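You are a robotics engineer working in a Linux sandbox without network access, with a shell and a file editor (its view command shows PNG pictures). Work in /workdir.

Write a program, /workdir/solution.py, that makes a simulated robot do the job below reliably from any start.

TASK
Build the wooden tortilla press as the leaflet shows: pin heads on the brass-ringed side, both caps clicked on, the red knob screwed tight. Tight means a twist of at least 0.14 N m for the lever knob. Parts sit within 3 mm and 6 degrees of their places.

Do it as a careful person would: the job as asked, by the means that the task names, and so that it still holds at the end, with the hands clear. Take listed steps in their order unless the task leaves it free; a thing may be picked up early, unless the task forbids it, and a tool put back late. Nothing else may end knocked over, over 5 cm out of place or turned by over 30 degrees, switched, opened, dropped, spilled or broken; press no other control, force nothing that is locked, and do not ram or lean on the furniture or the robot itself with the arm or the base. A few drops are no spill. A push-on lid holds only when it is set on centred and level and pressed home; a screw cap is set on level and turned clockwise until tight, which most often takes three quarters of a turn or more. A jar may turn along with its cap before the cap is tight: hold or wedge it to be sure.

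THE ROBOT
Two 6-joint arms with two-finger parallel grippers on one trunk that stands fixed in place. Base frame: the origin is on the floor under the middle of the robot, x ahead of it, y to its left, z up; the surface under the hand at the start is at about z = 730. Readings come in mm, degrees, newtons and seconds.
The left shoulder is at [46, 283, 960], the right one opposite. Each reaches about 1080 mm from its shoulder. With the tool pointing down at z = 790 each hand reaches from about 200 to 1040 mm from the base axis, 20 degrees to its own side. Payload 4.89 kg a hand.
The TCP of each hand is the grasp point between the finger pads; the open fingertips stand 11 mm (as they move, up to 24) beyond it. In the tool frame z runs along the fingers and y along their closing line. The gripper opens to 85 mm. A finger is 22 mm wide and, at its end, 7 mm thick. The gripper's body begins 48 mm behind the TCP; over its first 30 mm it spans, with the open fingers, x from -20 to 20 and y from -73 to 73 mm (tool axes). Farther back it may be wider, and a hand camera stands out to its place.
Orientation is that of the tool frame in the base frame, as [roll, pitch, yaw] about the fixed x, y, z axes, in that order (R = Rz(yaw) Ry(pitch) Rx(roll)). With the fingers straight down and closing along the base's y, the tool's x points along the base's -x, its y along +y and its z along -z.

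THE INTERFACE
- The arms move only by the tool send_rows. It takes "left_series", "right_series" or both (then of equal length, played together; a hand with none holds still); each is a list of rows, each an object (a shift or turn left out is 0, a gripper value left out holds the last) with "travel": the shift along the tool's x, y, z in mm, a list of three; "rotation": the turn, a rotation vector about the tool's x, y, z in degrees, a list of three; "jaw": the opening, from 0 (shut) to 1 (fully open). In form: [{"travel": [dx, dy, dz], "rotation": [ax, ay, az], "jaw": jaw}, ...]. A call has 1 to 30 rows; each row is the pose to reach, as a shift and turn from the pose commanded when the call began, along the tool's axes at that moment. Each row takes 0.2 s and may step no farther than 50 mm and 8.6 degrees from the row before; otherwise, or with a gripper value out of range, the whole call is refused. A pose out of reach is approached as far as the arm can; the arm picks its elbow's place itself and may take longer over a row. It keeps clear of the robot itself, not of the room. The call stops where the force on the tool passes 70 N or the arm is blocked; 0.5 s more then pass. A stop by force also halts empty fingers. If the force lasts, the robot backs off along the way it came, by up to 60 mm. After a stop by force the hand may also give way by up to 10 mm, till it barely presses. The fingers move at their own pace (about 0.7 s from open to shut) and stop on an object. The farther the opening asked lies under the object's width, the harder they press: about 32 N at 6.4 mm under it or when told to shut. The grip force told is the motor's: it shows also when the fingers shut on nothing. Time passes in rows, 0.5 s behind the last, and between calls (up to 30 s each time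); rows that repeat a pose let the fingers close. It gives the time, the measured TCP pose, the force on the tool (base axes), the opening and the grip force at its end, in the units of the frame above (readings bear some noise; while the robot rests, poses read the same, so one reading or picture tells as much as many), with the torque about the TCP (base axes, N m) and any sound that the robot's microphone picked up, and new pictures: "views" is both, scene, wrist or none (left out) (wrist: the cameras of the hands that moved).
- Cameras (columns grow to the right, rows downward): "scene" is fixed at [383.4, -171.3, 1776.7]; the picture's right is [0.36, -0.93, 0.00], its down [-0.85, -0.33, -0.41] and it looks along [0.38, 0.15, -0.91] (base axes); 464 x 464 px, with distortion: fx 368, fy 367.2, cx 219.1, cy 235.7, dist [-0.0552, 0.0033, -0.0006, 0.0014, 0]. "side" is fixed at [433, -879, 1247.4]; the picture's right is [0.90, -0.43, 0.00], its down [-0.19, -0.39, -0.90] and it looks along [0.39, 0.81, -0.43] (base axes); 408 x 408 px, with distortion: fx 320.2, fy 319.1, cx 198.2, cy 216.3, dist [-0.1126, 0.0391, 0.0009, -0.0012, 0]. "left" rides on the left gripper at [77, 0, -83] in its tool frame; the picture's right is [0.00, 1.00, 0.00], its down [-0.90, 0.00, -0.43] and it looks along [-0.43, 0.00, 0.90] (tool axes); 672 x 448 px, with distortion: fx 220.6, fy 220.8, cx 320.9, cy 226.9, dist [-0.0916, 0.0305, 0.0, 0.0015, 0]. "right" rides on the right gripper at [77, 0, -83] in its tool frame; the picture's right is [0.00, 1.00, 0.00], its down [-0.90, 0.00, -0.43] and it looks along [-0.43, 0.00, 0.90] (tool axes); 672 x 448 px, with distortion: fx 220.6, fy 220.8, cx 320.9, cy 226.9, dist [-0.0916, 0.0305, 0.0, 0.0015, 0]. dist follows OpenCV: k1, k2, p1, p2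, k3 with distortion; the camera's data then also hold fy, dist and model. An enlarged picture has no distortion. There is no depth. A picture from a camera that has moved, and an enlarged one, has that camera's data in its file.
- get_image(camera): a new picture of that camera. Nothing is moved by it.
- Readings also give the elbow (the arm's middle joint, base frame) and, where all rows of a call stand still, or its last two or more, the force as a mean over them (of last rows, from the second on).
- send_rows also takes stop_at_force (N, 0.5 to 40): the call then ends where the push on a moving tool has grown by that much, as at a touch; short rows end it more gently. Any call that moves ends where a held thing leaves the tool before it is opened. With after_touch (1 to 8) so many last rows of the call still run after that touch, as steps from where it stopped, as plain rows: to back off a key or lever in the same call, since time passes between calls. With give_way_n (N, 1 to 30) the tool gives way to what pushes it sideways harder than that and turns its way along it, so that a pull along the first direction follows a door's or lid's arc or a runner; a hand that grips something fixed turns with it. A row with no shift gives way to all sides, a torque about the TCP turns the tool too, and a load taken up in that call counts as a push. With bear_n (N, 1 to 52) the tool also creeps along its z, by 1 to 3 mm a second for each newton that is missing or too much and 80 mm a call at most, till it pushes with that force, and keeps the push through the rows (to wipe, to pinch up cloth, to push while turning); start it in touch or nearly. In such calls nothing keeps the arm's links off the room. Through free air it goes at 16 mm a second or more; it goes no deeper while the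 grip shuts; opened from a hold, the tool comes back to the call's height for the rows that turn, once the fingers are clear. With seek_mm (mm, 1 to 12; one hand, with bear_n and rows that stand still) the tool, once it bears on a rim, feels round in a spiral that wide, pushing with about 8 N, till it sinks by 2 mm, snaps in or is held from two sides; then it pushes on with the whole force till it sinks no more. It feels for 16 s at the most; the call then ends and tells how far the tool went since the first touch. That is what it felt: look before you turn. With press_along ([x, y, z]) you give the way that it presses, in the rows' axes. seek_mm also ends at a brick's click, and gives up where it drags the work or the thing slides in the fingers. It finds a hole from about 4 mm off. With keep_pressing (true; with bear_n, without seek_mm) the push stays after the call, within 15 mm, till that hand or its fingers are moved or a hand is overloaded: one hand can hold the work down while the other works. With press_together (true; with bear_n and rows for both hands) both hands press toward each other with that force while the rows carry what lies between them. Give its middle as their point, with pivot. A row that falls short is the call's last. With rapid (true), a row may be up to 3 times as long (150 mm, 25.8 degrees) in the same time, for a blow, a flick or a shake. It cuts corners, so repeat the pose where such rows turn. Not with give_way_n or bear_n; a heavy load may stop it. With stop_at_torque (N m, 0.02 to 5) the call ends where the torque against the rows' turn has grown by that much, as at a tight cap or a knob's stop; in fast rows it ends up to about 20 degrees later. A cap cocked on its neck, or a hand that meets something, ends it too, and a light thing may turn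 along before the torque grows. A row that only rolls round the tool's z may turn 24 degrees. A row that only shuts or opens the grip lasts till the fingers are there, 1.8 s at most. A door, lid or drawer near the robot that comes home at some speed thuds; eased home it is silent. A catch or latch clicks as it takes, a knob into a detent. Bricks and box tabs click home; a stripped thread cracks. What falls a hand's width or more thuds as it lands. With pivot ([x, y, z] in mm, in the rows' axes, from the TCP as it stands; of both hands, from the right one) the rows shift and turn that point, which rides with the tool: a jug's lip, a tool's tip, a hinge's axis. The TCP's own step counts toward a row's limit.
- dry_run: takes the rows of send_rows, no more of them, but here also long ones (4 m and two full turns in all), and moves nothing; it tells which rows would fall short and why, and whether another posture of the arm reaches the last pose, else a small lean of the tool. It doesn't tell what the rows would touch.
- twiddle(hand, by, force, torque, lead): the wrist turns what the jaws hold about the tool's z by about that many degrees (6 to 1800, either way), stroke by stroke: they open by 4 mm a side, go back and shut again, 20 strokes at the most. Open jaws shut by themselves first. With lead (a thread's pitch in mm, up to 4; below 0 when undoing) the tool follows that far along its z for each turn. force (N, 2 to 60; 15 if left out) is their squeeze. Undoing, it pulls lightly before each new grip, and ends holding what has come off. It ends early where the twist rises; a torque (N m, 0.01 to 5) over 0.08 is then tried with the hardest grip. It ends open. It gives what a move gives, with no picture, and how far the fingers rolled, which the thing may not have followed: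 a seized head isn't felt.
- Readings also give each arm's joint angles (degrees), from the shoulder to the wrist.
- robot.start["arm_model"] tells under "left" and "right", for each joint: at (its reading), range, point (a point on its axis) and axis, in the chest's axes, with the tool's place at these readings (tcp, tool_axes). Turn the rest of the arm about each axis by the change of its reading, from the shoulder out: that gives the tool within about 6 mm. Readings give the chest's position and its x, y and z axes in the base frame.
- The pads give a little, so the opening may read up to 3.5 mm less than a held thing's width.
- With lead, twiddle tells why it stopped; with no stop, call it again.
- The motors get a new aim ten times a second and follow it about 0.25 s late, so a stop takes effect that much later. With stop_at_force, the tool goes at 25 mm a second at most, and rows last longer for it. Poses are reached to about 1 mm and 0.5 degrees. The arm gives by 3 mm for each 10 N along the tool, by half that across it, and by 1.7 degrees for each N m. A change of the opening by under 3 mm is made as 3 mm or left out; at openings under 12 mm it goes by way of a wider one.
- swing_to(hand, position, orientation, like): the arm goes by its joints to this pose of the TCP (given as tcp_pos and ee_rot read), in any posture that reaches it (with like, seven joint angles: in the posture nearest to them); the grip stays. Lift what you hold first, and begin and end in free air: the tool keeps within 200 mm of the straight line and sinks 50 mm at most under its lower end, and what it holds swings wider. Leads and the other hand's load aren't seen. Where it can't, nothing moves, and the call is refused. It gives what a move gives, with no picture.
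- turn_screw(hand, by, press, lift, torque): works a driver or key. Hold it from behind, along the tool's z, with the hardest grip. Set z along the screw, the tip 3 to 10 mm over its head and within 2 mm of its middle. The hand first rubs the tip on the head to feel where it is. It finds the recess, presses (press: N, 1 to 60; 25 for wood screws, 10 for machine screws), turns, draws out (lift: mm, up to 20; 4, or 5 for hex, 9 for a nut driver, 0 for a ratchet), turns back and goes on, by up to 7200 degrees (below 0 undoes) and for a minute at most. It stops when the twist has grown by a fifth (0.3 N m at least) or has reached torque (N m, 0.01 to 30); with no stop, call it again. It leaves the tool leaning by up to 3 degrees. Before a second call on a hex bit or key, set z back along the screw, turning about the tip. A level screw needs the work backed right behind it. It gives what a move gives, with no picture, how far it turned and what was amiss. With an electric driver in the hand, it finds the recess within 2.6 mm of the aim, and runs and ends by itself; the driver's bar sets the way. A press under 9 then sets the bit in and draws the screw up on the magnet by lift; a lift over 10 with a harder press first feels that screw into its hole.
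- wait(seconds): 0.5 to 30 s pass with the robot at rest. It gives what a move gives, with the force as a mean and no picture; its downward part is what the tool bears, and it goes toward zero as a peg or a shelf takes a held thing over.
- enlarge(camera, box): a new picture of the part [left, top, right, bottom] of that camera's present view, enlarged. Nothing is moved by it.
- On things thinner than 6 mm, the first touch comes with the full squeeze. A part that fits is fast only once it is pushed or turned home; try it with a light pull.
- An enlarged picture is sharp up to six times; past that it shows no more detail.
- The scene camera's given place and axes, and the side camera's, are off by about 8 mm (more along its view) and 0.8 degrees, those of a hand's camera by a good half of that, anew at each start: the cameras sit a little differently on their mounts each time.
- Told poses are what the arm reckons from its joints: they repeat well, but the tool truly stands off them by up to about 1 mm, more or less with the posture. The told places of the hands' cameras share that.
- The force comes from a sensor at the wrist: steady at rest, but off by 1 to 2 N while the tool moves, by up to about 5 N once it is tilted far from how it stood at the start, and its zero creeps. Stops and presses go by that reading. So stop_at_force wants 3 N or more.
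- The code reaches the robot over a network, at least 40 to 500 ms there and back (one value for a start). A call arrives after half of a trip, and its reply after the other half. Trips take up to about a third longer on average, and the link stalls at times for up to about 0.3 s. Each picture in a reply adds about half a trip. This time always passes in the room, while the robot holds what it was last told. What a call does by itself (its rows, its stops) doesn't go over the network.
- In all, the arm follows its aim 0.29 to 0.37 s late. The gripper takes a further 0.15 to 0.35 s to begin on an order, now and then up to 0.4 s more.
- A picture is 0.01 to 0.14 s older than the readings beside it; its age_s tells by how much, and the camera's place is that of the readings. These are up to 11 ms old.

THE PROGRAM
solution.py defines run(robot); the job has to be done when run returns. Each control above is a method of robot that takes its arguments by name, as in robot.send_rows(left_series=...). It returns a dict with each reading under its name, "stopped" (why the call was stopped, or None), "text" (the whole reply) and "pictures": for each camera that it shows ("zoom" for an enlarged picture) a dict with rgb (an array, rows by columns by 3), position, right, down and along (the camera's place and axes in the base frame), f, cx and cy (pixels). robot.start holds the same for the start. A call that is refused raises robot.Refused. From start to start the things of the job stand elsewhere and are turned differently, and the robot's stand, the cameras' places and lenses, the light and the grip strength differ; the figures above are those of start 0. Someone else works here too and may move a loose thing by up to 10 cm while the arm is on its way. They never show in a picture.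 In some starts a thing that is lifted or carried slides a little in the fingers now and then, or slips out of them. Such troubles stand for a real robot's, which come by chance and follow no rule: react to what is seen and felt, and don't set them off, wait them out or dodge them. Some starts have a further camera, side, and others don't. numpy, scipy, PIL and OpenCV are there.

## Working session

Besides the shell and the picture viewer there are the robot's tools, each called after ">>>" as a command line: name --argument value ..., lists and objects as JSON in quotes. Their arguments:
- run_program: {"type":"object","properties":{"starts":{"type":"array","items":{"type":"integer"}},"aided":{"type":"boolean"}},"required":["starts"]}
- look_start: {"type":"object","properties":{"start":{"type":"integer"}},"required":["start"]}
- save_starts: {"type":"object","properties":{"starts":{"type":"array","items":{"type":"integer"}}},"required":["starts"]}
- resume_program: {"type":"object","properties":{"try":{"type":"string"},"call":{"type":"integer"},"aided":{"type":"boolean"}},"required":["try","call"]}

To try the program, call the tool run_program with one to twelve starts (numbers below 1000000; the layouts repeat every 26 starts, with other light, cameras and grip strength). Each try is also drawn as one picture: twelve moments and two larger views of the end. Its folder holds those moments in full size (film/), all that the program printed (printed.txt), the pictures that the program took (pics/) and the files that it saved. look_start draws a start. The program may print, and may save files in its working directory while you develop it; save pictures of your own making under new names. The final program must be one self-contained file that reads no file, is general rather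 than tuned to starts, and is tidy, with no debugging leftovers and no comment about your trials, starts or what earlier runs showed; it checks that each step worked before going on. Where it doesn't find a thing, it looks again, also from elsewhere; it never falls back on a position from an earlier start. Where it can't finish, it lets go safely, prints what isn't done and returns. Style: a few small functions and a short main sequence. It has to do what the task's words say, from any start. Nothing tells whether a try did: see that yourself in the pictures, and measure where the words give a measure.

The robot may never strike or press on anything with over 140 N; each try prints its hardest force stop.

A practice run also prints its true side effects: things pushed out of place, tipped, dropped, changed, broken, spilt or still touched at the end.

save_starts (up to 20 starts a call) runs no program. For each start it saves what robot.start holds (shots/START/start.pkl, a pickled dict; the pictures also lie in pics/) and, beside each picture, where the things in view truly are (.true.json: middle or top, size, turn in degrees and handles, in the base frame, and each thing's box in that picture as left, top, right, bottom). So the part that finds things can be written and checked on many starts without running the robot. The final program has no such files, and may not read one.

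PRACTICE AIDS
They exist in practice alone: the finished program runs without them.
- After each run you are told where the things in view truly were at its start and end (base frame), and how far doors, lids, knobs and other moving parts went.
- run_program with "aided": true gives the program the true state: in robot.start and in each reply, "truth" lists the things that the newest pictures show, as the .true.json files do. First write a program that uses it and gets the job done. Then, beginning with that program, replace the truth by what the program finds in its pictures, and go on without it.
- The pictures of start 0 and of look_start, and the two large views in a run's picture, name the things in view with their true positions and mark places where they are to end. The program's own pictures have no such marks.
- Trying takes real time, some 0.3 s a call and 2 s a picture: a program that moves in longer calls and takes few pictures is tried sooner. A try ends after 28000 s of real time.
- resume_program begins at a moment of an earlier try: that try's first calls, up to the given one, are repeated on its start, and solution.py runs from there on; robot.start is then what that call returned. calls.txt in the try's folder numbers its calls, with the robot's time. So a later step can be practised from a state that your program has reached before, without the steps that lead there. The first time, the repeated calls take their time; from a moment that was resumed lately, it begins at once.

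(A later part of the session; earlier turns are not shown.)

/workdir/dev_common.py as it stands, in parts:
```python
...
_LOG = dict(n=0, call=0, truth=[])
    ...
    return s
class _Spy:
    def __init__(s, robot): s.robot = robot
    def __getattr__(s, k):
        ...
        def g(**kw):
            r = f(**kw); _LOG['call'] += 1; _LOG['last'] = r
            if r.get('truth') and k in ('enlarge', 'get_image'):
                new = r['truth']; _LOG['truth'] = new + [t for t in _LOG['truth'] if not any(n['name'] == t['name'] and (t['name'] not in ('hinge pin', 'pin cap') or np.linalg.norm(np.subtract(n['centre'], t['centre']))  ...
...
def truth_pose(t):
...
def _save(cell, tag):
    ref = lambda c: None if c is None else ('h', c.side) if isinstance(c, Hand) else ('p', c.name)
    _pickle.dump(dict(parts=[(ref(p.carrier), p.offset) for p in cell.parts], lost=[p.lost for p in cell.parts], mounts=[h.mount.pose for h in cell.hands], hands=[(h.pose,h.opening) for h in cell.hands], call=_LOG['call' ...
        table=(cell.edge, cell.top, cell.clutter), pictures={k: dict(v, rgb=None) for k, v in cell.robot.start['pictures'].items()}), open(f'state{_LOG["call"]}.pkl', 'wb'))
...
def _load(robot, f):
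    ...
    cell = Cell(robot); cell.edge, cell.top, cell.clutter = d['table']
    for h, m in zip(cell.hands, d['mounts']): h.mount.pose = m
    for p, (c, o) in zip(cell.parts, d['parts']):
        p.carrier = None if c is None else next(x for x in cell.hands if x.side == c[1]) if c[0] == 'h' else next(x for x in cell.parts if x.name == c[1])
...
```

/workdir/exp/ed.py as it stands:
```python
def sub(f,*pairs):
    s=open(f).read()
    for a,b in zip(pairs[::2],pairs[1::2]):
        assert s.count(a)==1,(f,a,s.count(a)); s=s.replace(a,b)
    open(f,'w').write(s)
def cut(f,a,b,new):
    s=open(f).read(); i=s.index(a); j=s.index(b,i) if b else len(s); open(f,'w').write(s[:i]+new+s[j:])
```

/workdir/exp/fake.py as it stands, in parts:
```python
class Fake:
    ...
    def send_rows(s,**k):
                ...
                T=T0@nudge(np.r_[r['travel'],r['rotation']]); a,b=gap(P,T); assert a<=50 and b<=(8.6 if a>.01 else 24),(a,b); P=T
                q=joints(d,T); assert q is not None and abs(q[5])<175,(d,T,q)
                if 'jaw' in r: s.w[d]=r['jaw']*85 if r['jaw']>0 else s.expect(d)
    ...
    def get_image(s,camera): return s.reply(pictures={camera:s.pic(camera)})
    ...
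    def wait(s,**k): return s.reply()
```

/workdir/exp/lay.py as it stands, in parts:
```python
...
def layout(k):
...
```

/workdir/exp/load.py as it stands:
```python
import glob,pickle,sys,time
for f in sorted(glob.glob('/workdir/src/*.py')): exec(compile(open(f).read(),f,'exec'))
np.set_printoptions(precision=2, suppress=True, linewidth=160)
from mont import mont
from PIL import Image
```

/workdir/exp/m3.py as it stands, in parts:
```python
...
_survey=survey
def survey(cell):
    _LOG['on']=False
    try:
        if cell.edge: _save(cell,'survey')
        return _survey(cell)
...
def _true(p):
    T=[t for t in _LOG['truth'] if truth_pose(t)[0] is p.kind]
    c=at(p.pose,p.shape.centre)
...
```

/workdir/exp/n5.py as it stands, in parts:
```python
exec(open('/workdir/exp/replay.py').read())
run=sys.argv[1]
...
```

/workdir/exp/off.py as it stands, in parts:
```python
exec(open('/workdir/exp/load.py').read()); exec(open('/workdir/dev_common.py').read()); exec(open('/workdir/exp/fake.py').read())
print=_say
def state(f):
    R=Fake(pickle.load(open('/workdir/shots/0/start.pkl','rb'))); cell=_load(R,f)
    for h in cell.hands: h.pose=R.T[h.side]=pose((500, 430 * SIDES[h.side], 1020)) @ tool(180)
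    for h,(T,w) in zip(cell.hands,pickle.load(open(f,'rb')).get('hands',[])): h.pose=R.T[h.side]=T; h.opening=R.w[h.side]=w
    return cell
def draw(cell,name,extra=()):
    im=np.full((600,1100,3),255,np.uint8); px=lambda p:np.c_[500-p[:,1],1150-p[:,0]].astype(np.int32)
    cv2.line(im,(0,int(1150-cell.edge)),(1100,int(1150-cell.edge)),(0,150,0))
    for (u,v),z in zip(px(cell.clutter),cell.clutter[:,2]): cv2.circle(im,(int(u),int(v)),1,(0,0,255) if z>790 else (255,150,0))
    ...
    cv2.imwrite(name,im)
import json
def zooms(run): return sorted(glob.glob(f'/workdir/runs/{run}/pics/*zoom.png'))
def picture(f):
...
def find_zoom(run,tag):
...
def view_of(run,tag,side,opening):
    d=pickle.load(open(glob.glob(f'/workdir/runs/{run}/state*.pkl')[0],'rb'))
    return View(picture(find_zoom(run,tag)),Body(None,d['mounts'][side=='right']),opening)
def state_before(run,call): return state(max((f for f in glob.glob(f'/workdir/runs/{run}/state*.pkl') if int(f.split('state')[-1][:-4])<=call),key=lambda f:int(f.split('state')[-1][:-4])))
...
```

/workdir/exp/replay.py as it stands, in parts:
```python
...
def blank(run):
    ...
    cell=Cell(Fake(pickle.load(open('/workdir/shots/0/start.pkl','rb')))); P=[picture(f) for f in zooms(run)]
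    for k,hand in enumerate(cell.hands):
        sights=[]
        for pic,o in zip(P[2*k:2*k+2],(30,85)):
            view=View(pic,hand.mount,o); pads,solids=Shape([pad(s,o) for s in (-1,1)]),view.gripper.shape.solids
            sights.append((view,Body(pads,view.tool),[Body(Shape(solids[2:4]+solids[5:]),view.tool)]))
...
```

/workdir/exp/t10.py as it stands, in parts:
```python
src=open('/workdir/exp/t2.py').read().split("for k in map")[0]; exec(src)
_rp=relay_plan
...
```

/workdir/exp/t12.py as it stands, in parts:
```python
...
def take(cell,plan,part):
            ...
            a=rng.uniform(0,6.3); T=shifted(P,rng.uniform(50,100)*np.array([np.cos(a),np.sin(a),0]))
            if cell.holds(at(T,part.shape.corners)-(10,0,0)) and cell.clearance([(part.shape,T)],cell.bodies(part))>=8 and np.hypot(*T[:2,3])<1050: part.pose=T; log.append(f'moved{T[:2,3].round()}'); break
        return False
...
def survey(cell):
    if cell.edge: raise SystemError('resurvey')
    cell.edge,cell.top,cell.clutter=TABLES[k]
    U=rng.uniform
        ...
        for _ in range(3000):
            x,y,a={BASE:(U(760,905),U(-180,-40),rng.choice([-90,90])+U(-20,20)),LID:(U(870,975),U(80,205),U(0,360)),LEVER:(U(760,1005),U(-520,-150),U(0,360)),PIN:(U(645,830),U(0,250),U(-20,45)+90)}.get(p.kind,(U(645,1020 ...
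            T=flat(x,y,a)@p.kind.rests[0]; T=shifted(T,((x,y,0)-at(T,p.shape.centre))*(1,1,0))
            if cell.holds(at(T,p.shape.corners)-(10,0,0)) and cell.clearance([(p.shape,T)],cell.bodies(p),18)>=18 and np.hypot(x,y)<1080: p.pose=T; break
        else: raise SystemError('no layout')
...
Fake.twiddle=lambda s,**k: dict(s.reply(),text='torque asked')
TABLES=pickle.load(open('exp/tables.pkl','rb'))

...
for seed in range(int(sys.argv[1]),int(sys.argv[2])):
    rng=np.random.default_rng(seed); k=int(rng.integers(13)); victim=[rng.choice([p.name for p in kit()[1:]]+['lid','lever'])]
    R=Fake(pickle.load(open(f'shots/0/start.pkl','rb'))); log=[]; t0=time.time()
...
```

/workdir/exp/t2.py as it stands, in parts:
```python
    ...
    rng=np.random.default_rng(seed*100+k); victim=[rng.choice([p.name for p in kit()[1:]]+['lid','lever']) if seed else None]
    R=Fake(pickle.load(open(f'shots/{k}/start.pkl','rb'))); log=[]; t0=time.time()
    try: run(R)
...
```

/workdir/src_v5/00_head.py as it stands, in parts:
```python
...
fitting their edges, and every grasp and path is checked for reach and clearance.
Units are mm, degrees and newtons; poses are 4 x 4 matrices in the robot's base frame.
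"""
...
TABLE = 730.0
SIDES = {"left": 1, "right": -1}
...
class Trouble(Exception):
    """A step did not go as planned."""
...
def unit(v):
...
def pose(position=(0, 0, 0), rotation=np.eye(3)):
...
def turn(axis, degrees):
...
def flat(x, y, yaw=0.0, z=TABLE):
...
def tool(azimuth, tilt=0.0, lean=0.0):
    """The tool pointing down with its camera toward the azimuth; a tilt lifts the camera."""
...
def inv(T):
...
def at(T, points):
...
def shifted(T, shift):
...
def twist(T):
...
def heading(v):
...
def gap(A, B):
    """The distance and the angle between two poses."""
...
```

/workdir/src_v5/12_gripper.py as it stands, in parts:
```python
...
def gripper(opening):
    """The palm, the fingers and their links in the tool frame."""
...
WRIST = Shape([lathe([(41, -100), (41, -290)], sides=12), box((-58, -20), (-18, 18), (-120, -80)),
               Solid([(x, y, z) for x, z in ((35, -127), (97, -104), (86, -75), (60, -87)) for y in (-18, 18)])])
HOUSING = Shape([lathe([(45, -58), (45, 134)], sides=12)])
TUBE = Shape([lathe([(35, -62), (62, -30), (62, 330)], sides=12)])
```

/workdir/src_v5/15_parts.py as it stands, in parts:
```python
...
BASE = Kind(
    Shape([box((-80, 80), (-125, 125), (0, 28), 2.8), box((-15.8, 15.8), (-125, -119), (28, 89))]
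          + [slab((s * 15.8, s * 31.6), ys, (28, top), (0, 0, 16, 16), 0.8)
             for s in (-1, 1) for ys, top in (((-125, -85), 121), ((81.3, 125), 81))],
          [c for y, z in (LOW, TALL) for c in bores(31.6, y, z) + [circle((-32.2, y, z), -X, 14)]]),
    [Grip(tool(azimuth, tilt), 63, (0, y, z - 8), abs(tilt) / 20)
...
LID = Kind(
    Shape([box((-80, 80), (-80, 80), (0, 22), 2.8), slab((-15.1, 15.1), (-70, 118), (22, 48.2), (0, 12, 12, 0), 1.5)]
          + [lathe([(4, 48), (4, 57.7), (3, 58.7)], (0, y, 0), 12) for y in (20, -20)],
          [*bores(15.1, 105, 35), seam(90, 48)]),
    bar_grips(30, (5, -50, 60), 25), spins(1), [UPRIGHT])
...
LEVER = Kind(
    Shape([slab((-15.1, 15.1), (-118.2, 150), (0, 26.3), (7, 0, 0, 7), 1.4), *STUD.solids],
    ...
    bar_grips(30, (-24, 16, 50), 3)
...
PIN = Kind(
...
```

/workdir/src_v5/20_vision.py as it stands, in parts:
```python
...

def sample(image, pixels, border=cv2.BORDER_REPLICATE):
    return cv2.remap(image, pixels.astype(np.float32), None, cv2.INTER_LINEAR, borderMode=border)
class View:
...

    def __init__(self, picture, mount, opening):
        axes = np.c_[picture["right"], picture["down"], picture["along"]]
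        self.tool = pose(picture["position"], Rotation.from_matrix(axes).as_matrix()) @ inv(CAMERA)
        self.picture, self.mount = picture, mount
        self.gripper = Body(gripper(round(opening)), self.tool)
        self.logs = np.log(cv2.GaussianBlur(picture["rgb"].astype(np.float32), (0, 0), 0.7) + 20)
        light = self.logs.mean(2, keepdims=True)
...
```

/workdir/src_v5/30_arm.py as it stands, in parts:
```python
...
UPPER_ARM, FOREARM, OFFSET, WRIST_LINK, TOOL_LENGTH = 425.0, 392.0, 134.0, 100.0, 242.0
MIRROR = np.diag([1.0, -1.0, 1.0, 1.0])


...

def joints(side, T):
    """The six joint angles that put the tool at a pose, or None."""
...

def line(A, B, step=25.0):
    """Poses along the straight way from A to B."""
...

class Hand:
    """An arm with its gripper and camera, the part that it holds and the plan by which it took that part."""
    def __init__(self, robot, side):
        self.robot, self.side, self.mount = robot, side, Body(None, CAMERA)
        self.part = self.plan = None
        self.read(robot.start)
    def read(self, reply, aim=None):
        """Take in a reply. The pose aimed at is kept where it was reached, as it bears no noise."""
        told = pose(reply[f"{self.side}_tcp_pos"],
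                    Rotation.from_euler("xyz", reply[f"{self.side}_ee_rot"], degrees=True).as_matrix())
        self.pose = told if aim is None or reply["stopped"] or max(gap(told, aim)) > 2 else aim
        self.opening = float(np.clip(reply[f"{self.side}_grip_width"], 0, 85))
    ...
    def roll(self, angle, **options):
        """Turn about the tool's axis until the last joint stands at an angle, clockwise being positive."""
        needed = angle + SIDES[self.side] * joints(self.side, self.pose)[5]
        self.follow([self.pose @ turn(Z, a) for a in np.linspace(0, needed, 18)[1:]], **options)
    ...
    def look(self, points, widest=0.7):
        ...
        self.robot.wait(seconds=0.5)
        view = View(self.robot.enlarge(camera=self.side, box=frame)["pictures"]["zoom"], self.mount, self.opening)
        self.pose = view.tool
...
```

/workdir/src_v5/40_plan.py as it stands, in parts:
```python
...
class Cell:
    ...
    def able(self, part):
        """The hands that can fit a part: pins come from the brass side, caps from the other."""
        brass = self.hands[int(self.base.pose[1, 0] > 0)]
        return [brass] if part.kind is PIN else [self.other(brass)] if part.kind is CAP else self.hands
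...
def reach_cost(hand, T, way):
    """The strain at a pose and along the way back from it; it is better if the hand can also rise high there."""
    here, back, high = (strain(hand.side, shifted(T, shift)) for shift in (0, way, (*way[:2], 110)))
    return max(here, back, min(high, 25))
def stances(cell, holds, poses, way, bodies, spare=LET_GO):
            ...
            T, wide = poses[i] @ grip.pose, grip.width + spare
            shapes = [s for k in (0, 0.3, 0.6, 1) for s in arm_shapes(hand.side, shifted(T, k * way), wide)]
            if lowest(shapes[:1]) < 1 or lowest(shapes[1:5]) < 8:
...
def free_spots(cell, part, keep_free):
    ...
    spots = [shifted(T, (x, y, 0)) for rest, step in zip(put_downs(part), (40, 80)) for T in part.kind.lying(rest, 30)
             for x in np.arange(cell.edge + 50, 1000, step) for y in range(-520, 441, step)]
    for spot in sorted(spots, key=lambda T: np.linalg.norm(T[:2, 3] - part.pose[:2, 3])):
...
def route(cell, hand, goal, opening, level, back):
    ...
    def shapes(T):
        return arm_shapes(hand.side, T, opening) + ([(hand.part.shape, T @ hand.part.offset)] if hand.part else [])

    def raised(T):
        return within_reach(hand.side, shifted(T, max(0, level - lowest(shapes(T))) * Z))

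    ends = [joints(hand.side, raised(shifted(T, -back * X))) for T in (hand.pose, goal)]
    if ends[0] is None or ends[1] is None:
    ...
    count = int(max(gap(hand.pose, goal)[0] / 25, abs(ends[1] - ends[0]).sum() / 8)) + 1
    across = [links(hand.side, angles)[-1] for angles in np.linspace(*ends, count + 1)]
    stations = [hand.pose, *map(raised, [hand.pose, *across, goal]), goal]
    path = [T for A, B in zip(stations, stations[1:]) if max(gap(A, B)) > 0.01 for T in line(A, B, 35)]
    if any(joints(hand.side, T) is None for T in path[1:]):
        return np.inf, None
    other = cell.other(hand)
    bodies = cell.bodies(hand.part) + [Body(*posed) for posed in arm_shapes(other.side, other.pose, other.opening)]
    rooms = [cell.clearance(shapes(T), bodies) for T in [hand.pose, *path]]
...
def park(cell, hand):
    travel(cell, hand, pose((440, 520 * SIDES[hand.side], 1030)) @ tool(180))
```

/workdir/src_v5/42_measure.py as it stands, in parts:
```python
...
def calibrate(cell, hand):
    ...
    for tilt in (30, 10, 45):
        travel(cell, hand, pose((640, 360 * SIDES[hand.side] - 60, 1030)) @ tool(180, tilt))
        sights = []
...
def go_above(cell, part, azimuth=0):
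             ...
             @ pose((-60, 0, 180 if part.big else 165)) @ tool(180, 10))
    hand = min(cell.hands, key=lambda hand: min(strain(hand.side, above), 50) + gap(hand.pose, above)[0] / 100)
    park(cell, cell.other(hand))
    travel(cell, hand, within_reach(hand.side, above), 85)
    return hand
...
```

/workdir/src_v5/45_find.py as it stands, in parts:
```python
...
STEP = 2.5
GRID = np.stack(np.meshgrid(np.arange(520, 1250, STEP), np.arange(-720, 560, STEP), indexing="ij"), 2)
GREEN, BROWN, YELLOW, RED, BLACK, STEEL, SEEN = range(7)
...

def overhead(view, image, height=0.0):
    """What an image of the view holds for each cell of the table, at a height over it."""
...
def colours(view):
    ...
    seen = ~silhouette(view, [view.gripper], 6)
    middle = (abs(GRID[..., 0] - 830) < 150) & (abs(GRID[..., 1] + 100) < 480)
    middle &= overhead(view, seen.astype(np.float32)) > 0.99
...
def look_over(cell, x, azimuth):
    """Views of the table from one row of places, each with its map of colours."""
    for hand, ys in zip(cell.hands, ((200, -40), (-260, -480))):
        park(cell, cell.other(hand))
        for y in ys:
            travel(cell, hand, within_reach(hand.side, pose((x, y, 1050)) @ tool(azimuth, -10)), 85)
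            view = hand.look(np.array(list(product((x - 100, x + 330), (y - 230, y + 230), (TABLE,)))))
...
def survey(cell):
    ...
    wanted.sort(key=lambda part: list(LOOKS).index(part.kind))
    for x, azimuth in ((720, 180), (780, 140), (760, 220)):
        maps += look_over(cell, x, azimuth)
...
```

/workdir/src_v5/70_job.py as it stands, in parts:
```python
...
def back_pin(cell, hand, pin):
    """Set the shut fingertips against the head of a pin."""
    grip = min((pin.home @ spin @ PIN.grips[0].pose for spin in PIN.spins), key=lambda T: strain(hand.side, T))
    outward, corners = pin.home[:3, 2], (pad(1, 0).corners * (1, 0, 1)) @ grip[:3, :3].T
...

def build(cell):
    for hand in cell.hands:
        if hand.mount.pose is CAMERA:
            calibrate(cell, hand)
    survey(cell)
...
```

```bash
cd /workdir && python - <<'P'
import sys; sys.path.insert(0,'exp')
from ed import *
f='src/30_arm.py'
cut(f,'def joints(side, T):','def line(','''class Arm:
    """The kinematics of an arm; its stand is the pose of the robot's base frame."""

    def __init__(self, side):
        self.side, self.stand = side, np.eye(4)
        self.mirror = np.diag([1.0, SIDES[side], 1.0, 1.0])

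    @property
    def shoulder(self):
        return at(self.stand @ self.mirror, SHOULDER)

    def joints(self, T):
        """The six joint angles that put the tool at a pose, or None."""
        T = self.mirror @ inv(self.stand) @ T
        x, z = T[:3, 0], T[:3, 2]
        wrist = T[:3, 3] - TOOL_LENGTH * z - SHOULDER
        swing = np.arctan2(wrist[1], wrist[0]) + np.arcsin(min(1, OFFSET / np.hypot(*wrist[:2])))
        ahead = np.array([np.cos(swing), np.sin(swing), 0])
        across = cross(Z, ahead)
        link = unit(cross(z, across) + 1e-9)
        out, up = (wrist - WRIST_LINK * link) @ ahead, wrist[2] - WRIST_LINK * link[2]
        cosine = (out ** 2 + up ** 2 - UPPER_ARM ** 2 - FOREARM ** 2) / (2 * UPPER_ARM * FOREARM)
        if abs(cosine) > 1:
            return None
        elbow = np.arccos(cosine)
        shoulder = np.arctan2(out, up) - np.arctan2(FOREARM * np.sin(elbow), UPPER_ARM + FOREARM * cosine)
        return np.degrees([swing, shoulder, elbow, np.arctan2(link @ ahead, link[2]), np.arcsin(z @ across),
                           np.arctan2(cross(link, x) @ z, -link @ x)])

    def links(self, angles):
        """The poses of the forearm, of the wrist's two housings and of the tool at these joint angles."""
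        swing, shoulder, elbow, pitch, bend, roll = np.radians(angles)
        ahead = np.array([np.cos(swing), np.sin(swing), 0])
        across = cross(Z, ahead)
        upper, fore, link = (np.sin(a) * ahead + np.cos(a) * Z for a in (shoulder, shoulder + elbow, pitch))
        axis = np.sin(bend) * across + np.cos(bend) * cross(across, link)
        end = SHOULDER + UPPER_ARM * upper + FOREARM * fore
        knee, rolled = end - OFFSET * across, np.sin(roll) * cross(axis, link) - np.cos(roll) * link
        frames = [(end, across, -fore), (end, fore, -across), (knee, across, link),
                  (knee + WRIST_LINK * link + TOOL_LENGTH * axis, rolled, axis)]
        return [self.stand @ self.mirror @ pose(point, np.array([x, cross(z, x), z]).T) @ self.mirror
                for point, x, z in frames]

    def shapes(self, T, opening):
        """The posed shapes of the gripper and, where the pose is in reach, of the arm behind it."""
        angles = self.joints(T)
        arm = [] if angles is None else zip((TUBE, HOUSING, HOUSING), self.links(angles))
        return [(gripper(round(opening)), T), (WRIST, T), *arm]

    def strain(self, T):
        """How awkward a pose is for the arm; infinite where it is out of reach."""
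        angles = self.joints(T) if T[2, 2] < -0.49 else None
        if angles is None or not 18 < angles[2] < 155 or abs(angles[5]) > 168:
            return np.inf
        elbow, roll = angles[2], abs(angles[5])
        excess = (48 - elbow) / 15, (30 - elbow) / 4, (elbow - 130) / 8, (roll - 120) / 30, abs(T[2, 1]) / 0.3
        return sum(max(0, amount) ** 2 for amount in excess)

    def within_reach(self, T):
        """The pose, drawn toward the shoulder as far as it takes to keep the elbow bent."""
        way = 5 * unit((self.shoulder - T[:3, 3]) * (1, 1, 0))
        for _ in range(60):
            angles = self.joints(T)
            if angles is not None and angles[2] > 14:
                break
            T = shifted(T, way)
        return T


''')
sub(f,'MIRROR = np.diag([1.0, -1.0, 1.0, 1.0])\n','',
'class Hand:','class Hand(Arm):',
'        self.robot, self.side, self.mount = robot, side, Body(None, CAMERA)\n','        super().__init__(side)\n        self.robot, self.mount = robot, Body(None, CAMERA)\n',
'''        told = pose(reply[f"{self.side}_tcp_pos"],
                    Rotation.from_euler("xyz", reply[f"{self.side}_ee_rot"], degrees=True).as_matrix())
''','''        turned = Rotation.from_euler("xyz", reply[f"{self.side}_ee_rot"], degrees=True)
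        told = self.stand @ pose(reply[f"{self.side}_tcp_pos"], turned.as_matrix())
''',
'joints(self.side, self.pose)','self.joints(self.pose)',
'["zoom"], self.mount, self.opening)','["zoom"], self)')
f='src/20_vision.py'
sub(f,'''def sample(image''','''def told_pose(picture):
    axes = np.c_[picture["right"], picture["down"], picture["along"]]
    return pose(picture["position"], Rotation.from_matrix(axes).as_matrix())


def sample(image''',
'''    def __init__(self, picture, mount, opening):
        axes = np.c_[picture["right"], picture["down"], picture["along"]]
        self.tool = pose(picture["position"], Rotation.from_matrix(axes).as_matrix()) @ inv(CAMERA)
        self.picture, self.mount = picture, mount
        self.gripper = Body(gripper(round(opening)), self.tool)
''','''    def __init__(self, picture, hand):
        self.picture, self.mount = picture, hand.mount
        self.tool = hand.stand @ told_pose(picture) @ inv(CAMERA)
        self.gripper = Body(gripper(round(hand.opening)), self.tool)
''')
f='src/40_plan.py'
sub(f,'strain(hand.side, shifted(T, shift))','hand.strain(shifted(T, shift))',
'arm_shapes(hand.side, shifted(T, k * way), wide)','hand.shapes(shifted(T, k * way), wide)',
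'np.arange(cell.edge + 50, 1000, step) for y in range(-520, 441, step)','np.arange(cell.edge + 50, 390, step) for y in range(-480, 481, step)',
'arm_shapes(hand.side, T, opening)','hand.shapes(T, opening)',
'within_reach(hand.side, shifted(T, max','hand.within_reach(shifted(T, max',
'joints(hand.side, raised','hand.joints(raised',
'links(hand.side, angles)','hand.links(angles)',
'joints(hand.side, T) is None','hand.joints(T) is None',
'arm_shapes(other.side, other.pose','other.shapes(other.pose',
'pose((440, 520 * SIDES[hand.side], 1030)) @ tool(180)','pose(hand.shoulder + (380, 100 * SIDES[hand.side], 70)) @ tool(180)',
'brass = self.hands[int(self.base.pose[1, 0] > 0)]','brass = min(self.hands, key=lambda hand: hand.shoulder @ self.base.pose[:3, 0])')
f='src/42_measure.py'
sub(f,'strain(hand.side, above)','hand.strain(above)','within_reach(hand.side, above)','hand.within_reach(above)',
'pose((640, 360 * SIDES[hand.side] - 60, 1030)) @ tool(180, tilt))','hand.within_reach(pose((30, 0.8 * hand.shoulder[1], 1030)) @ tool(180, tilt)))')
f='src/45_find.py'
sub(f,'np.arange(520, 1250, STEP), np.arange(-720, 560, STEP)','np.arange(-90, 640, STEP), np.arange(-640, 640, STEP)',
'(abs(GRID[..., 0] - 830) < 150) & (abs(GRID[..., 1] + 100) < 480)','(abs(GRID[..., 0] - 220) < 150) & (abs(GRID[..., 1]) < 480)',
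'within_reach(hand.side, pose((x, y, 1050))','hand.within_reach(pose((x, y, 1050))',
'((200, -40), (-260, -480))','((310, 70), (-150, -380))',
'((720, 180), (780, 140), (760, 220))','((100, 180), (160, 140), (140, 220))',
'def overhead(view','''def green_points(pictures):
    """Points at the table's height, in the robot's base frame, that are green in two pictures or more."""
    points, votes = np.random.default_rng(0).uniform((-600, -1500, TABLE), (1500, 1500, TABLE), (600, 600, 3)), 0
    for picture in pictures:
        red, green, blue = cv2.split(cv2.GaussianBlur(picture["rgb"].astype(np.float32), (0, 0), 1))
        local = at(inv(told_pose(picture)), points.reshape(-1, 3))
        pixels = np.where(local[:, 2:] > 0.45 * np.linalg.norm(local, axis=1)[:, None], lens(local, picture), -9)
        mask = (green > 1.08 * red + 4) & (green > 0.98 * blue)
        votes += sample(mask.astype(np.float32), pixels.reshape(600, 600, 2), cv2.BORDER_CONSTANT)
    return points[votes > 1.5]


def face_table(cell):
    """Move the origin under the middle of the table's near edge, with x across that edge."""
    def edge(yaw):
        counts, depths = np.histogram(at(turn(Z, -yaw), points)[:, 0], np.arange(200, 1200, 4))
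        rises = np.convolve(counts, np.repeat((1, -1), 6), "same")
        return rises.max(), turn(Z, yaw) @ pose(depths[rises.argmax()] * X)

    robot = cell.robot
    points = green_points([robot.get_image(camera=name)["pictures"][name] for name in robot.start["pictures"]])
    rise, T = max(map(edge, np.arange(-90, 90, 0.25)), key=first)
    if rise < 400:
        raise Trouble("the table is not in sight")
    across, along, _ = at(inv(T), points).T
    middle, reply = np.percentile(along[abs(across - 50) < 50], (2, 98)).mean(), robot.wait(seconds=0.5)
    for hand in cell.hands:
        hand.stand = inv(T @ pose(middle * Y))
        hand.read(reply)


def overhead(view''')
f='src/70_job.py'
sub(f,'key=lambda T: strain(hand.side, T))','key=hand.strain)',
'''def build(cell):
''','''def build(cell):
    if cell.top is None:
        face_table(cell)
''')
sub('src/00_head.py',"poses are 4 x 4 matrices in the robot's base frame.","poses are 4 x 4 matrices, in a frame on the floor under the middle of\nthe table's near edge, with x away from the robot and z up.")
P
cat > exp/n7.py <<'P'
exec(open('/workdir/exp/off.py').read())
def starts():
    seen=set()
    for d in sorted(glob.glob('shots/*/pics')+glob.glob('runs/*/pics')):
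        s=d.split('/')[1].split('start')[-1]
        F=glob.glob(d+'/000_*.png')
        if not s.isdigit() or s in seen or len(F)<3: continue
        seen.add(s); yield int(s),{f.split('_')[-1][:-4]:picture(f) for f in F}
for s,pics in sorted(starts(),key=first):
  for drop in (None,'side'):
    R=Fake(pickle.load(open('shots/0/start.pkl','rb'))); R.start['pictures']={k:v for k,v in pics.items() if k!=drop}; R.get_image=lambda camera:dict(pictures=pics)
    cell=Cell(R); t=time.time()
    try: face_table(cell); T=inv(cell.hands[0].stand); print(s if not drop else '',T[:2,3].round(),heading(T[:3,0]).round(1),end=' | ' if drop else '')
    except Trouble as e: print(s,e)
print(time.time()-t)
P
OMP_NUM_THREADS=1 python exp/n7.py
```

```text
0 [608. -46.] 0.0 [608.  30.] -0.2 | 1 [ 656. -102.] 0.2 [ 660. -103.] -0.2 | 2 [664. -49.] -0.2 [668. -50.] 0.0 | 3 [971. 256.] -63.8 [983. 262.] -63.8 | 4 [648. -70.] 0.0 [652. -83.] -0.2 | 5 [ 600. -102.] -0.2 [ 608. -106.] -0.2 | 6 [ 659. -171.] -0.2 [923. 232.] -63.8 | 7 [ 603. -113.] -0.8 [ 609. -143.] 0.2 | 8 [600. -55.] 0.0 [600. -24.] 0.5 | 9 [608. -97.] 0.2 [608. -97.] 0.2 | 10 [600. -99.] 0.2 [ 612. -124.] 0.0 | 11 [604. -56.] 0.2 [604. -63.] 0.2 | 12 [604. -96.] 0.2 [619. -97.] 1.5 | 13 [660. -94.] -0.2 [1012.  261.] -64.5 | 14 [ 655. -152.] -0.2 [ 661. -154.] 0.2 | 15 [612. -45.] 0.0 [616.  11.] -0.2 | 16 [657. -82.] 0.5 [657. -81.] 0.5 | 17 [663. -67.] -0.5 [663. -60.] -1.2 | 18 [612. -68.] 0.0 [615. -67.] -0.5 | 19 [656. -92.] 0.0 [656. -91.] 0.2 | 20 [604. -54.] -0.2 [612. -45.] -0.5 | 21 [ 469. -407.] -44.8 [ 469. -407.] -44.8 | 22 [612. -55.] -0.5 [939. 287.] -61.2 | 23 [600. -49.] 0.2 [604. -45.] -0.2 | 24 [ 601. -170.] 0.2 [ 606. -130.] -0.8 | 25 [608. -46.] 0.2 [608. -24.] 0.2 | 26 [600. -42.] -0.8 [600. -43.] -0.2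 | 27 [652. -94.] -0.2 [656. -90.] 0.0 | 28 [660. -43.] 0.2 [660. -53.] 0.5 | 29 [ 612. -104.] 0.0 [977. 235.] -65.0 | 30 [652. -47.] -0.2 [652. -43.] -0.2 | 31 [ 600. -106.] -0.2 [ 612. -116.] 0.0 | 32 [ 641. -152.] 0.5 [ 648. -151.] 0.0 | 33 [604. -97.] -0.2 [ 616. -105.] 0.0 | 34 [604. -44.] -0.2 [610. -55.] 1.5 | 35 [ 604. -101.] 0.2 [ 608. -103.] 0.2 | 36 [608. -93.] 0.2 [ 610. -182.] 0.5 | 37 [612. -70.] 0.0 [ 612. -169.] 0.0 | 38 [ 600. -112.] -0.2 [608. -97.] -0.2 | 41 [608. -45.] 0.0 [998. 269.] -63.8 | 42 [644. -46.] -0.2 [653. -41.] 1.2 | 47 [ 466. -388.] -45.2 [ 466. -393.] -45.0 | 49 [613. -59.] 0.5 [616. -54.] 0.5 | 50 [ 601. -148.] 0.2 [ 609. -139.] 0.2 | 51 [608. -51.] -0.2 [ 609. -120.] 0.2 | 52 [612. -46.] 0.0 [612.  50.] 0.0 | 53 [652. -94.] 0.0 [652. -90.] 0.0 | 54 [659. -47.] -0.8 [659. -47.] -0.8 | 55 [992. 242.] -65.0 [993. 242.] -65.0 | 56 [656. -54.] 0.0 [660. -40.] 0.0 | 57 [ 609. -110.] 0.5 [ 613. -105.] 0.5 | 58 [ 652. -147.] 0.0 [ 658. -178.] 0.8 | 73 [ 472. -388.] -44.8 [ 533. -326.] -44.8 | 99 [ 456. -392.] -44.0 [ 467. -398.] -44.8 | 0.281113862991333
```

```bash
cd /workdir && python - <<'P'
import sys; sys.path.insert(0,'exp')
from ed import *
f='src/45_find.py'
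cut(f,'def green_points(','def overhead(view','''def green_points(picture):
    """Points strewn at the table's height, in the robot's base frame, that are green in a picture."""
    points = np.random.default_rng(0).uniform((-600, -1500, TABLE), (1500, 1500, TABLE), (360000, 3))
    red, green, blue = cv2.split(cv2.GaussianBlur(picture["rgb"].astype(np.float32), (0, 0), 1))
    local = at(inv(told_pose(picture)), points)
    mask = ((green > 1.08 * red + 4) & (green > 0.98 * blue)).astype(np.float32)
    hits = sample(mask, lens(local, picture).reshape(600, 600, 2), cv2.BORDER_CONSTANT).ravel() > 0.5
    return points[hits & (local[:, 2] > 0.45 * np.linalg.norm(local, axis=1))]


def face_table(cell):
    """Move the origin under the middle of the table's near edge, with x across that edge."""
    def edge(yaw):
        counts, depths = np.histogram(points @ turn(Z, yaw)[:3, 0], np.arange(200, 1000, 4))
        rises = np.convolve(counts, np.repeat((1, -1), 6), "valid")
        return rises.max(), turn(Z, yaw) @ pose(depths[rises.argmax() + 6] * X)

    robot, cameras = cell.robot, cell.robot.start["pictures"]
    points = np.vstack([green_points(robot.get_image(camera=name)["pictures"][name]) for name in cameras])
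    rise, T = max(map(edge, np.arange(-90, 90, 0.25)), key=first)
    if rise < 600:
        raise Trouble("the table is not in sight")
    across, along, _ = at(inv(T), np.unique(points, axis=0)).T
    middle, reply = np.percentile(along[abs(across - 80) < 70], (5, 95)).mean(), robot.wait(seconds=0.5)
    for hand in cell.hands:
        hand.stand = inv(T @ pose(middle * Y))
        hand.read(reply)


''')
P
OMP_NUM_THREADS=1 python exp/n7.py
```

```text
0 [612. -52.] 0.0 [608. -47.] 0.2 | 1 [656. -87.] 0.2 [ 660. -106.] -0.2 | 2 [664. -53.] -0.2 [664. -49.] -0.2 | 3 [ 596. -100.] 2.2 [600. -93.] 0.2 | 4 [652. -58.] -0.2 [652. -58.] -0.2 | 5 [ 601. -119.] 0.2 [ 604. -103.] 0.2 | 6 [ 662. -156.] -0.8 [ 659. -151.] -0.5 | 7 [604.  46.] 0.0 [608.  53.] 0.2 | 8 [600. -64.] 0.2 [600. -48.] 0.2 | 9 [608. -99.] 0.2 [ 608. -101.] 0.2 | 10 [ 612. -103.] 0.0 [ 612. -103.] 0.0 | 11 [612. -63.] 0.0 [600. -54.] 0.2 | 12 [608. -78.] 0.2 [612. -82.] 0.0 | 13 [660. -87.] -0.2 [662. -81.] -1.2 | 14 [ 658. -134.] -0.8 [ 656. -157.] 0.0 | 15 [612. -54.] 0.0 [612. -52.] 0.0 | 16 [656. -55.] 0.2 [656. -49.] 0.0 | 17 [667. -72.] -0.5 [663. -65.] -1.2 | 18 [612. -67.] 0.0 [616. -59.] -0.5 | 19 [656. -89.] 0.0 [656. -87.] 0.0 | 20 [608. -58.] 0.2 [612. -55.] -0.5 | 21 [ 469. -413.] -44.8 [ 472. -410.] -44.8 | 22 [612. -48.] 0.0 [608. -45.] -0.2 | 23 [600. -49.] 0.2 [604. -57.] -0.2 | 24 [ 601. -163.] 0.2 [ 606. -153.] -0.8 | 25 [608. -53.] 0.2 [608. -48.] 0.2 | 26 [603. -38.] -1.0 [600. -28.] -0.2 | 27 [ 656. -140.] 0.0 [656. -94.] 0.0 | 28 [664. -30.] -0.2 [660. -45.] 0.5 | 29 [ 612. -109.] 0.0 [612. -99.] 0.0 | 30 [656. -45.] 0.0 [652. -47.] -0.2 | 31 [ 608. -109.] 0.2 [ 612. -106.] 0.0 | 32 [ 641. -157.] 0.5 [ 648. -157.] 0.0 | 33 [ 609. -103.] 0.5 [616. -99.] -0.2 | 34 [604.  -5.] -0.2 [604.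 -21.] 0.0 | 35 [ 608. -101.] 0.2 [ 608. -100.] 0.2 | 36 [608. -97.] 0.2 [608. -94.] 0.2 | 37 [608. -73.] 0.2 [612. -70.] 0.0 | 38 [608. -98.] -0.2 [608. -96.] -0.2 | 41 [608. -49.] 0.2 [608. -47.] 0.0 | 42 [644. -55.] -0.2 [652. -46.] -0.2 | 47 [ 683. -179.] -45.2 [ 466. -394.] -45.2 | 49 [613. -58.] 0.5 [616. -54.] -0.2 | 50 [ 601. -148.] 0.2 [ 609. -139.] 0.2 | 51 [608. -46.] 0.2 [608. -57.] 0.2 | 52 [612. -45.] 0.0 [608. -47.] 0.2 | 53 [656. -94.] 0.0 [652. -94.] -0.2 | 54 [664. -54.] -0.2 [660. -49.] -0.2 | 55 [600. -89.] 0.2 [ 600. -100.] 0.2 | 56 [656. -53.] 0.2 [656. -53.] 0.2 | 57 [ 612. -101.] 0.0 [ 612. -100.] 0.0 | 58 [ 656. -150.] 0.0 [ 658. -158.] 0.8 | 73 [ 471. -389.] -45.2 [ 486. -373.] -44.8 | 99 [ 452. -401.] -44.2 [ 464. -396.] -44.8 | 0.3884129524230957
```

```bash
cd /workdir && python - <<'P'
import sys; sys.path.insert(0,'exp')
from ed import *
f='src/45_find.py'
sub(f,'''(0, 0), 1))
    local''','''(0, 0), 1) + 5)
    local''',
'''    mask = ((green > 1.08 * red + 4) & (green > 0.98 * blue)).astype(np.float32)
''','''    tint = green / red * (green > 0.98 * blue)
    mask = (tint > max(1.1, 0.86 * np.percentile(tint, 95))).astype(np.float32)
''',
'''    robot, cameras = cell.robot, cell.robot.start["pictures"]
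    points = np.vstack([green_points(robot.get_image(camera=name)["pictures"][name]) for name in cameras])
''','''    robot = cell.robot
    points = np.vstack([green_points(robot.get_image(camera=name)["pictures"][name]) for name in ("scene", *SIDES)])
''')
sub('exp/n7.py',"(None,'side')","(None,)","end=' | ' if drop else ''","end=' | '")
P
OMP_NUM_THREADS=1 python exp/n7.py
```

```text
0 [608. -47.] 0.2 | 1 [ 660. -106.] -0.2 | 2 [668. -48.] -0.5 | 3 [600. -93.] 0.2 | 4 [652. -58.] -0.2 | 5 [ 608. -102.] -0.2 | 6 [ 658. -151.] -0.8 | 7 [608. -83.] 0.2 | 8 [600. -48.] 0.2 | 9 [ 608. -102.] 0.2 | 10 [ 612. -103.] 0.0 | 11 [604. -54.] 0.0 | 12 [611. -86.] -0.8 | 13 [659. -80.] -0.8 | 14 [ 656. -157.] 0.0 | 15 [612. -52.] 0.0 | 16 [656. -51.] 0.0 | 17 [659. -66.] -1.0 | 18 [616. -59.] -0.5 | 19 [656. -86.] 0.0 | 20 [612. -56.] -0.5 | 21 [ 472. -410.] -44.8 | 22 [608. -45.] -0.2 | 23 [604. -57.] -0.2 | 24 [ 604. -155.] 0.0 | 25 [608. -47.] 0.2 | 26 [604. -32.] -0.8 | 27 [656. -94.] 0.0 | 28 [660. -45.] 0.5 | 29 [612. -98.] 0.0 | 30 [652. -47.] -0.2 | 31 [ 612. -106.] 0.0 | 32 [ 648. -156.] 0.0 | 33 [ 616. -100.] -0.2 | 34 [604. -24.] -0.2 | 35 [ 608. -100.] 0.2 | 36 [608. -94.] 0.2 | 37 [612. -70.] 0.0 | 38 [608. -96.] -0.2 | 41 [608. -47.] 0.0 | 42 [652. -45.] -0.2 | 47 [ 467. -393.] -45.2 | 49 [616. -54.] -0.2 | 50 [ 609. -140.] 0.2 | 51 [608. -57.] 0.2 | 52 [608. -46.] 0.2 | 53 [652. -94.] -0.2 | 54 [659. -49.] -0.8 | 55 [ 600. -100.] 0.2 | 56 [656. -53.] 0.2 | 57 [ 612. -100.] 0.0 | 58 [ 657. -156.] 0.2 | 73 [ 490. -370.] -45.2 | 99 [ 464. -396.] -44.8 | 0.3979923725128174
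```

```bash
cd /workdir && python - <<'P'
import sys; sys.path.insert(0,'exp')
from ed import *
sub('exp/fake.py','q=joints(d,T)','q=Arm(d).joints(T)')
sub('dev_common.py',"""            if r.get('truth') and k in""","""            if r.get('truth'): r['truth'] = [_to_table(t) for t in r['truth']]
            if r.get('truth') and k in""",
"class _Spy:","""_LOG['stand'] = np.eye(4)
def _to_table(t): return dict(t, centre=at(_LOG['stand'], t['centre']).round(1).tolist(), yaw=t.get('yaw', 0) + heading(_LOG['stand'][:3, 0])) if 'centre' in t else t
_face_table = face_table
def face_table(cell):
    _face_table(cell); _LOG['stand'] = cell.hands[0].stand; _LOG['truth'] = []; print('stand', twist(inv(_LOG['stand'])))
class _Spy:""",
"call=_LOG['call'], n=_LOG['n'],","call=_LOG['call'], n=_LOG['n'], stand=cell.hands[0].stand,",
"    for h, m in zip(cell.hands, d['mounts']): h.mount.pose = m\n","    for h, m in zip(cell.hands, d['mounts']): h.mount.pose = m; _LOG['stand'] = h.stand = d['stand']; h.read(robot.start)\n")
sub('exp/off.py',"""    for h in cell.hands: h.pose=R.T[h.side]=pose((500, 430 * SIDES[h.side], 1020)) @ tool(180)
    for h,(T,w) in zip(cell.hands,pickle.load(open(f,'rb')).get('hands',[])): h.pose=R.T[h.side]=T; h.opening=R.w[h.side]=w
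""","""    for h,(T,w) in zip(cell.hands,pickle.load(open(f,'rb')).get('hands',[])): h.pose=T; R.T[h.side]=inv(h.stand)@T; h.opening=R.w[h.side]=w
""","np.c_[500-p[:,1],1150-p[:,0]]","np.c_[550-p[:,1],540-p[:,0]]","(0,int(1150-cell.edge)),(1100,int(1150-cell.edge))","(0,int(540-cell.edge)),(1100,int(540-cell.edge))",
"    return View(picture(find_zoom(run,tag)),Body(None,d['mounts'][side=='right']),opening)","    return mkview(picture(find_zoom(run,tag)),Body(None,d['mounts'][side=='right']),opening,d['stand'])",
"import json\n","import json,types\ndef mkview(pic,mount,opening,stand): return View(pic,types.SimpleNamespace(mount=mount,opening=opening,stand=stand))\n")
sub('exp/replay.py',"    for k,hand in enumerate(cell.hands):","""    pics={n:picture(f'/workdir/runs/{run}/pics/000_{n}.png') for n in ('scene','left','right')}
    cell.robot.get_image=lambda camera:dict(pictures=pics); _face_table(cell); _LOG['stand']=cell.hands[0].stand
    for k,hand in enumerate(cell.hands):""","View(pic,hand.mount,o)","mkview(pic,hand.mount,o,hand.stand)")
P
cat > exp/mktab.py <<'P'
exec(open('/workdir/exp/off.py').read())
old=pickle.load(open('exp/tables.pkl','rb')); new={}
MID={0:-49,1:-99,2:-49,3:-98,4:-49,5:-99,6:-149,7:-99,8:-49,9:-98,10:-97,11:-48,12:-98}
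top=(GRID[...,0]>0)&(abs(GRID[...,1])<514)
for k,(e,t,c) in old.items(): new[k]=(0.,top,c-(e,MID[k],0),inv(flat(e,MID[k],0,0)))
for k,(x,y,a) in {20:(610,-49,0),21:(467,-396,-45),23:(610,-49,0),24:(610,-149,0),25:(610,-49,0)}.items(): new[k]=(0.,top,new[0][2],inv(flat(x,y,a,0)))
pickle.dump(new,open('exp/tables2.pkl','wb'))
P
OMP_NUM_THREADS=1 python exp/mktab.py && python - <<'P'
import sys; sys.path.insert(0,'/workdir/exp')
from ed import *
for f in ('/workdir/exp/t2.py','/workdir/exp/t12.py'):
    sub(f,'cell.edge,cell.top,cell.clutter=TABLES[k]','cell.edge,cell.top,cell.clutter=TABLES[k][:3]',"exp/tables.pkl","exp/tables2.pkl",
    "    if cell.edge: raise","    if cell.top is not None: raise",
    "def survey(cell):","def face_table(cell):\n    for h in cell.hands: _LOG['stand']=h.stand=TABLES[k][3]; h.read(R.reply())\ndef survey(cell):",
    "np.hypot(*T[:2,3])<1050","min(np.linalg.norm((T[:3,3]-h.shoulder)[:2]) for h in cell.hands)<980")
sub('/workdir/exp/t2.py','truth_pose(t)','truth_pose(_to_table(t))')
sub('/workdir/exp/t12.py',"x,y,a={BASE:(U(760,905),U(-180,-40),rng.choice([-90,90])+U(-20,20)),LID:(U(870,975),U(80,205),U(0,360)),LEVER:(U(760,1005),U(-520,-150),U(0,360)),PIN:(U(645,830),U(0,250),U(-20,45)+90)}.get(p.kind,(U(645,1020),U(-555,110),U(0,360)))",
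"x,y,a={BASE:(U(150,260),U(-50,50),rng.choice([-90,90])+U(-20,20)),LID:(U(250,330),U(200,320),U(0,360)),LEVER:(U(150,350),U(-420,-200),U(0,360)),PIN:(U(35,180),U(130,300),U(-20,45)+90)}.get(p.kind,(U(20,380),U(-400,150),U(0,360)))",
"np.hypot(x,y)<1080","min(np.hypot(*((x,y)-h.shoulder[:2])) for h in cell.hands)<975",
"k=int(rng.integers(13))","k=int(rng.integers(13)) if seed<1000 else 21")
sub('/workdir/exp/m3.py','if cell.edge:','if cell.top is not None:')
P
OMP_NUM_THREADS=1 timeout 500 python exp/t2.py 0 0 21 23
```

```text
0 site[101.   7.]12 base:l0 lid:l1 pin:l3 cap:r4 block:r2 lever:r2 pin:l3 cap:r3 knob:r1 knob:r3 sim 402 cpu 26
21 site[98. -0.]24 cap:l4 base:r0 lid:r0 pin:l9 cap:r3 block:r4 lever:r2 pin:r5 pin:l3 cap:r4 knob:r0 knob:r0 sim 495 cpu 46
23 site[100. -52.]12 block:r0 base:r0 lid:l3 pin:l4 cap:r3 block:r2 lever:r2 pin:l3 cap:r3 knob:r0 knob:r1 sim 470 cpu 51
```

```bash
cd /workdir && cat > exp/n8.py <<'P'
exec(open('/workdir/exp/off.py').read())
from lay import layout
TABLES=pickle.load(open('exp/tables2.pkl','rb'))
k=int(sys.argv[1])
R=Fake(pickle.load(open(f'shots/{k}/start.pkl','rb'))); cell=Cell(R)
cell.edge,cell.top,cell.clutter,S=TABLES[k]
for h in cell.hands: _LOG['stand']=h.stand=S; h.read(R.reply()); print(h.shoulder)
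for t in layout(k):
    kd,T=truth_pose(_to_table(t))
    p=next((p for p in cell.parts if p.kind is kd and p.pose is None),None)
    if p and not any(q.kind is kd and q.pose is not None and gap(q.pose,T)[0]<15 for q in cell.parts): p.pose=T
draw(cell,'v/d.png'); start=cell.base.pose; print(twist(start))
for yaw in range(0,97,12):
  row=[]
  for x,y in product((-80,-40,0),(0,60,120)):
    cell.base.pose=shifted(start@turn(Z,yaw),(x,y,0)); row.append(building_cost(cell,1e9))
  print(yaw,np.round(row,1))
P
OMP_NUM_THREADS=1 python exp/n8.py 21
```

```text
[-864.79  289.21  960.  ]
[-270.82 -304.76  960.  ]
[177.5 -30.4 730.    0.    0.  -86. ]
0 [inf inf inf inf inf inf inf inf inf]
12 [19.5 10.2  8.2  inf  inf  inf  inf  inf  inf]
24 [ 7.8  5.5  4.5  inf  inf 15.9  inf  inf  inf]
36 [5.2 4.  2.6 inf 9.3 7.2 inf inf inf]
48 [ 3.7  2.8  2.  11.8  6.   4.8  inf  inf  inf]
60 [ 3.3  2.6  2.   6.8  4.3  3.4  inf  inf 16. ]
72 [ 4.   3.4  2.8  6.7  4.2  3.1  inf 26.2  9.3]
84 [ 5.8  4.4  3.8  9.5  6.2  4.9  inf 23.1 11.1]
96 [ 8.4  6.2  5.5 13.8  9.5  7.7  inf  inf 16.4]
```

>>> save_starts --starts '[13,14,15,16,17,18,19,22,39,40,42,43,44,45,46,48]'

```text
shots/13: start.pkl, pics/000_scene.true.json, pics/000_right.true.json, pics/000_left.true.json, pics/000_side.true.json
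shots/14: start.pkl, pics/000_scene.true.json, pics/000_right.true.json, pics/000_left.true.json, pics/000_side.true.json
shots/15: start.pkl, pics/000_scene.true.json, pics/000_right.true.json, pics/000_left.true.json, pics/000_side.true.json
shots/16: start.pkl, pics/000_scene.true.json, pics/000_right.true.json, pics/000_left.true.json, pics/000_side.true.json
shots/17: start.pkl, pics/000_scene.true.json, pics/000_right.true.json, pics/000_left.true.json, pics/000_side.true.json
shots/18: start.pkl, pics/000_scene.true.json, pics/000_right.true.json, pics/000_left.true.json, pics/000_side.true.json
shots/19: start.pkl, pics/000_scene.true.json, pics/000_right.true.json, pics/000_left.true.json, pics/000_side.true.json
shots/22: start.pkl, pics/000_scene.true.json, pics/000_right.true.json, pics/000_left.true.json, pics/000_side.true.json
shots/39: start.pkl, pics/000_scene.true.json, pics/000_right.true.json, pics/000_left.true.json, pics/000_side.true.json
shots/40: start.pkl, pics/000_scene.true.json, pics/000_right.true.json, pics/000_left.true.json, pics/000_side.true.json
shots/42: start.pkl, pics/000_scene.true.json, pics/000_right.true.json, pics/000_left.true.json, pics/000_side.true.json
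shots/43: start.pkl, pics/000_scene.true.json, pics/000_right.true.json, pics/000_left.true.json, pics/000_side.true.json
shots/44: start.pkl, pics/000_scene.true.json, pics/000_right.true.json, pics/000_left.true.json, pics/000_side.true.json
shots/45: start.pkl, pics/000_scene.true.json, pics/000_right.true.json, pics/000_left.true.json, pics/000_side.true.json
shots/46: start.pkl, pics/000_scene.true.json, pics/000_right.true.json, pics/000_left.true.json, pics/000_side.true.json
shots/48: start.pkl, pics/000_scene.true.json, pics/000_right.true.json, pics/000_left.true.json, pics/000_side.true.json
```

```bash
cd /workdir && export OMP_NUM_THREADS=1 OPENBLAS_NUM_THREADS=1 && python exp/n7.py | tr '|' '\n' | awk '$1>=39 && $1<=48' | tr '\n' '|'; echo; cat > exp/n9.py <<'P'
exec(open('/workdir/exp/replay.py').read())
from lay import layout
import re
def surveys():
    seen=set()
    for d in sorted(glob.glob('runs/*_start*'),reverse=True):
        run=d.split('/')[1]; s=int(re.search(r'start(\d+)',run).group(1)); Z_=zooms(run)
        if s in seen or len(Z_)<8 or s==21: continue
        J=[json.load(open(f[:-4]+'.json')) for f in Z_[:8]]
        if all(abs(j['along'][0]-0.58)<.1 and j['position'][2]>1090 for j in J[4:]): seen.add(s); yield run,s
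def load_maps(run):
    global zooms
    z=zooms; zooms=lambda r:z(r)[:8]
    cell,P=blank(run); zooms=z
    maps=[]
    for pic,h in zip(P[4:8],(0,0,1,1)):
        v=mkview(pic,cell.hands[h].mount,85,cell.hands[h].stand); maps.append((v,colours(v)))
    chart_table(cell,maps); return cell,maps
def set_truth(cell,s):
    for t in layout(s%26):
        kd,T=truth_pose(_to_table(t))
        p=next((p for p in cell.parts if p.kind is kd and p.pose is None),None)
        if p and not any(q.kind is kd and q.pose is not None and gap(q.pose,T)[0]<15 for q in cell.parts): p.pose=T
if __name__=='__main__':
  print([r for r,s in surveys()])
P
python exp/n9.py
```

```text
39 [656. -98.] 0.2 |40 [ 658. -144.] -1.0 |41 [608. -47.] 0.0 |42 [652. -45.] -0.2 |43 [656. -52.] -0.5 |44 [612. -41.] -0.5 |45 [ 655. -104.] -0.8 |46 [616. -42.] -0.2 |47 [ 467. -393.] -45.2 |48 [608. -51.] 0.2 |
['033_start42', '033_start41', '033_start22', '033_start20', '033_start19', '032_start18', '032_start17', '032_start16', '032_start15', '032_start14', '032_start13', '031_start9', '031_start5', '031_start3', '031_start1', '030_start8', '029_start7', '029_start32', '029_start10', '028_start4', '028_start12', '027_start6', '027_start11', '027_start0', '022_start2', '008_start35', '008_start31', '008_start30', '008_start29', '008_start28', '008_start27', '008_start26']
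```

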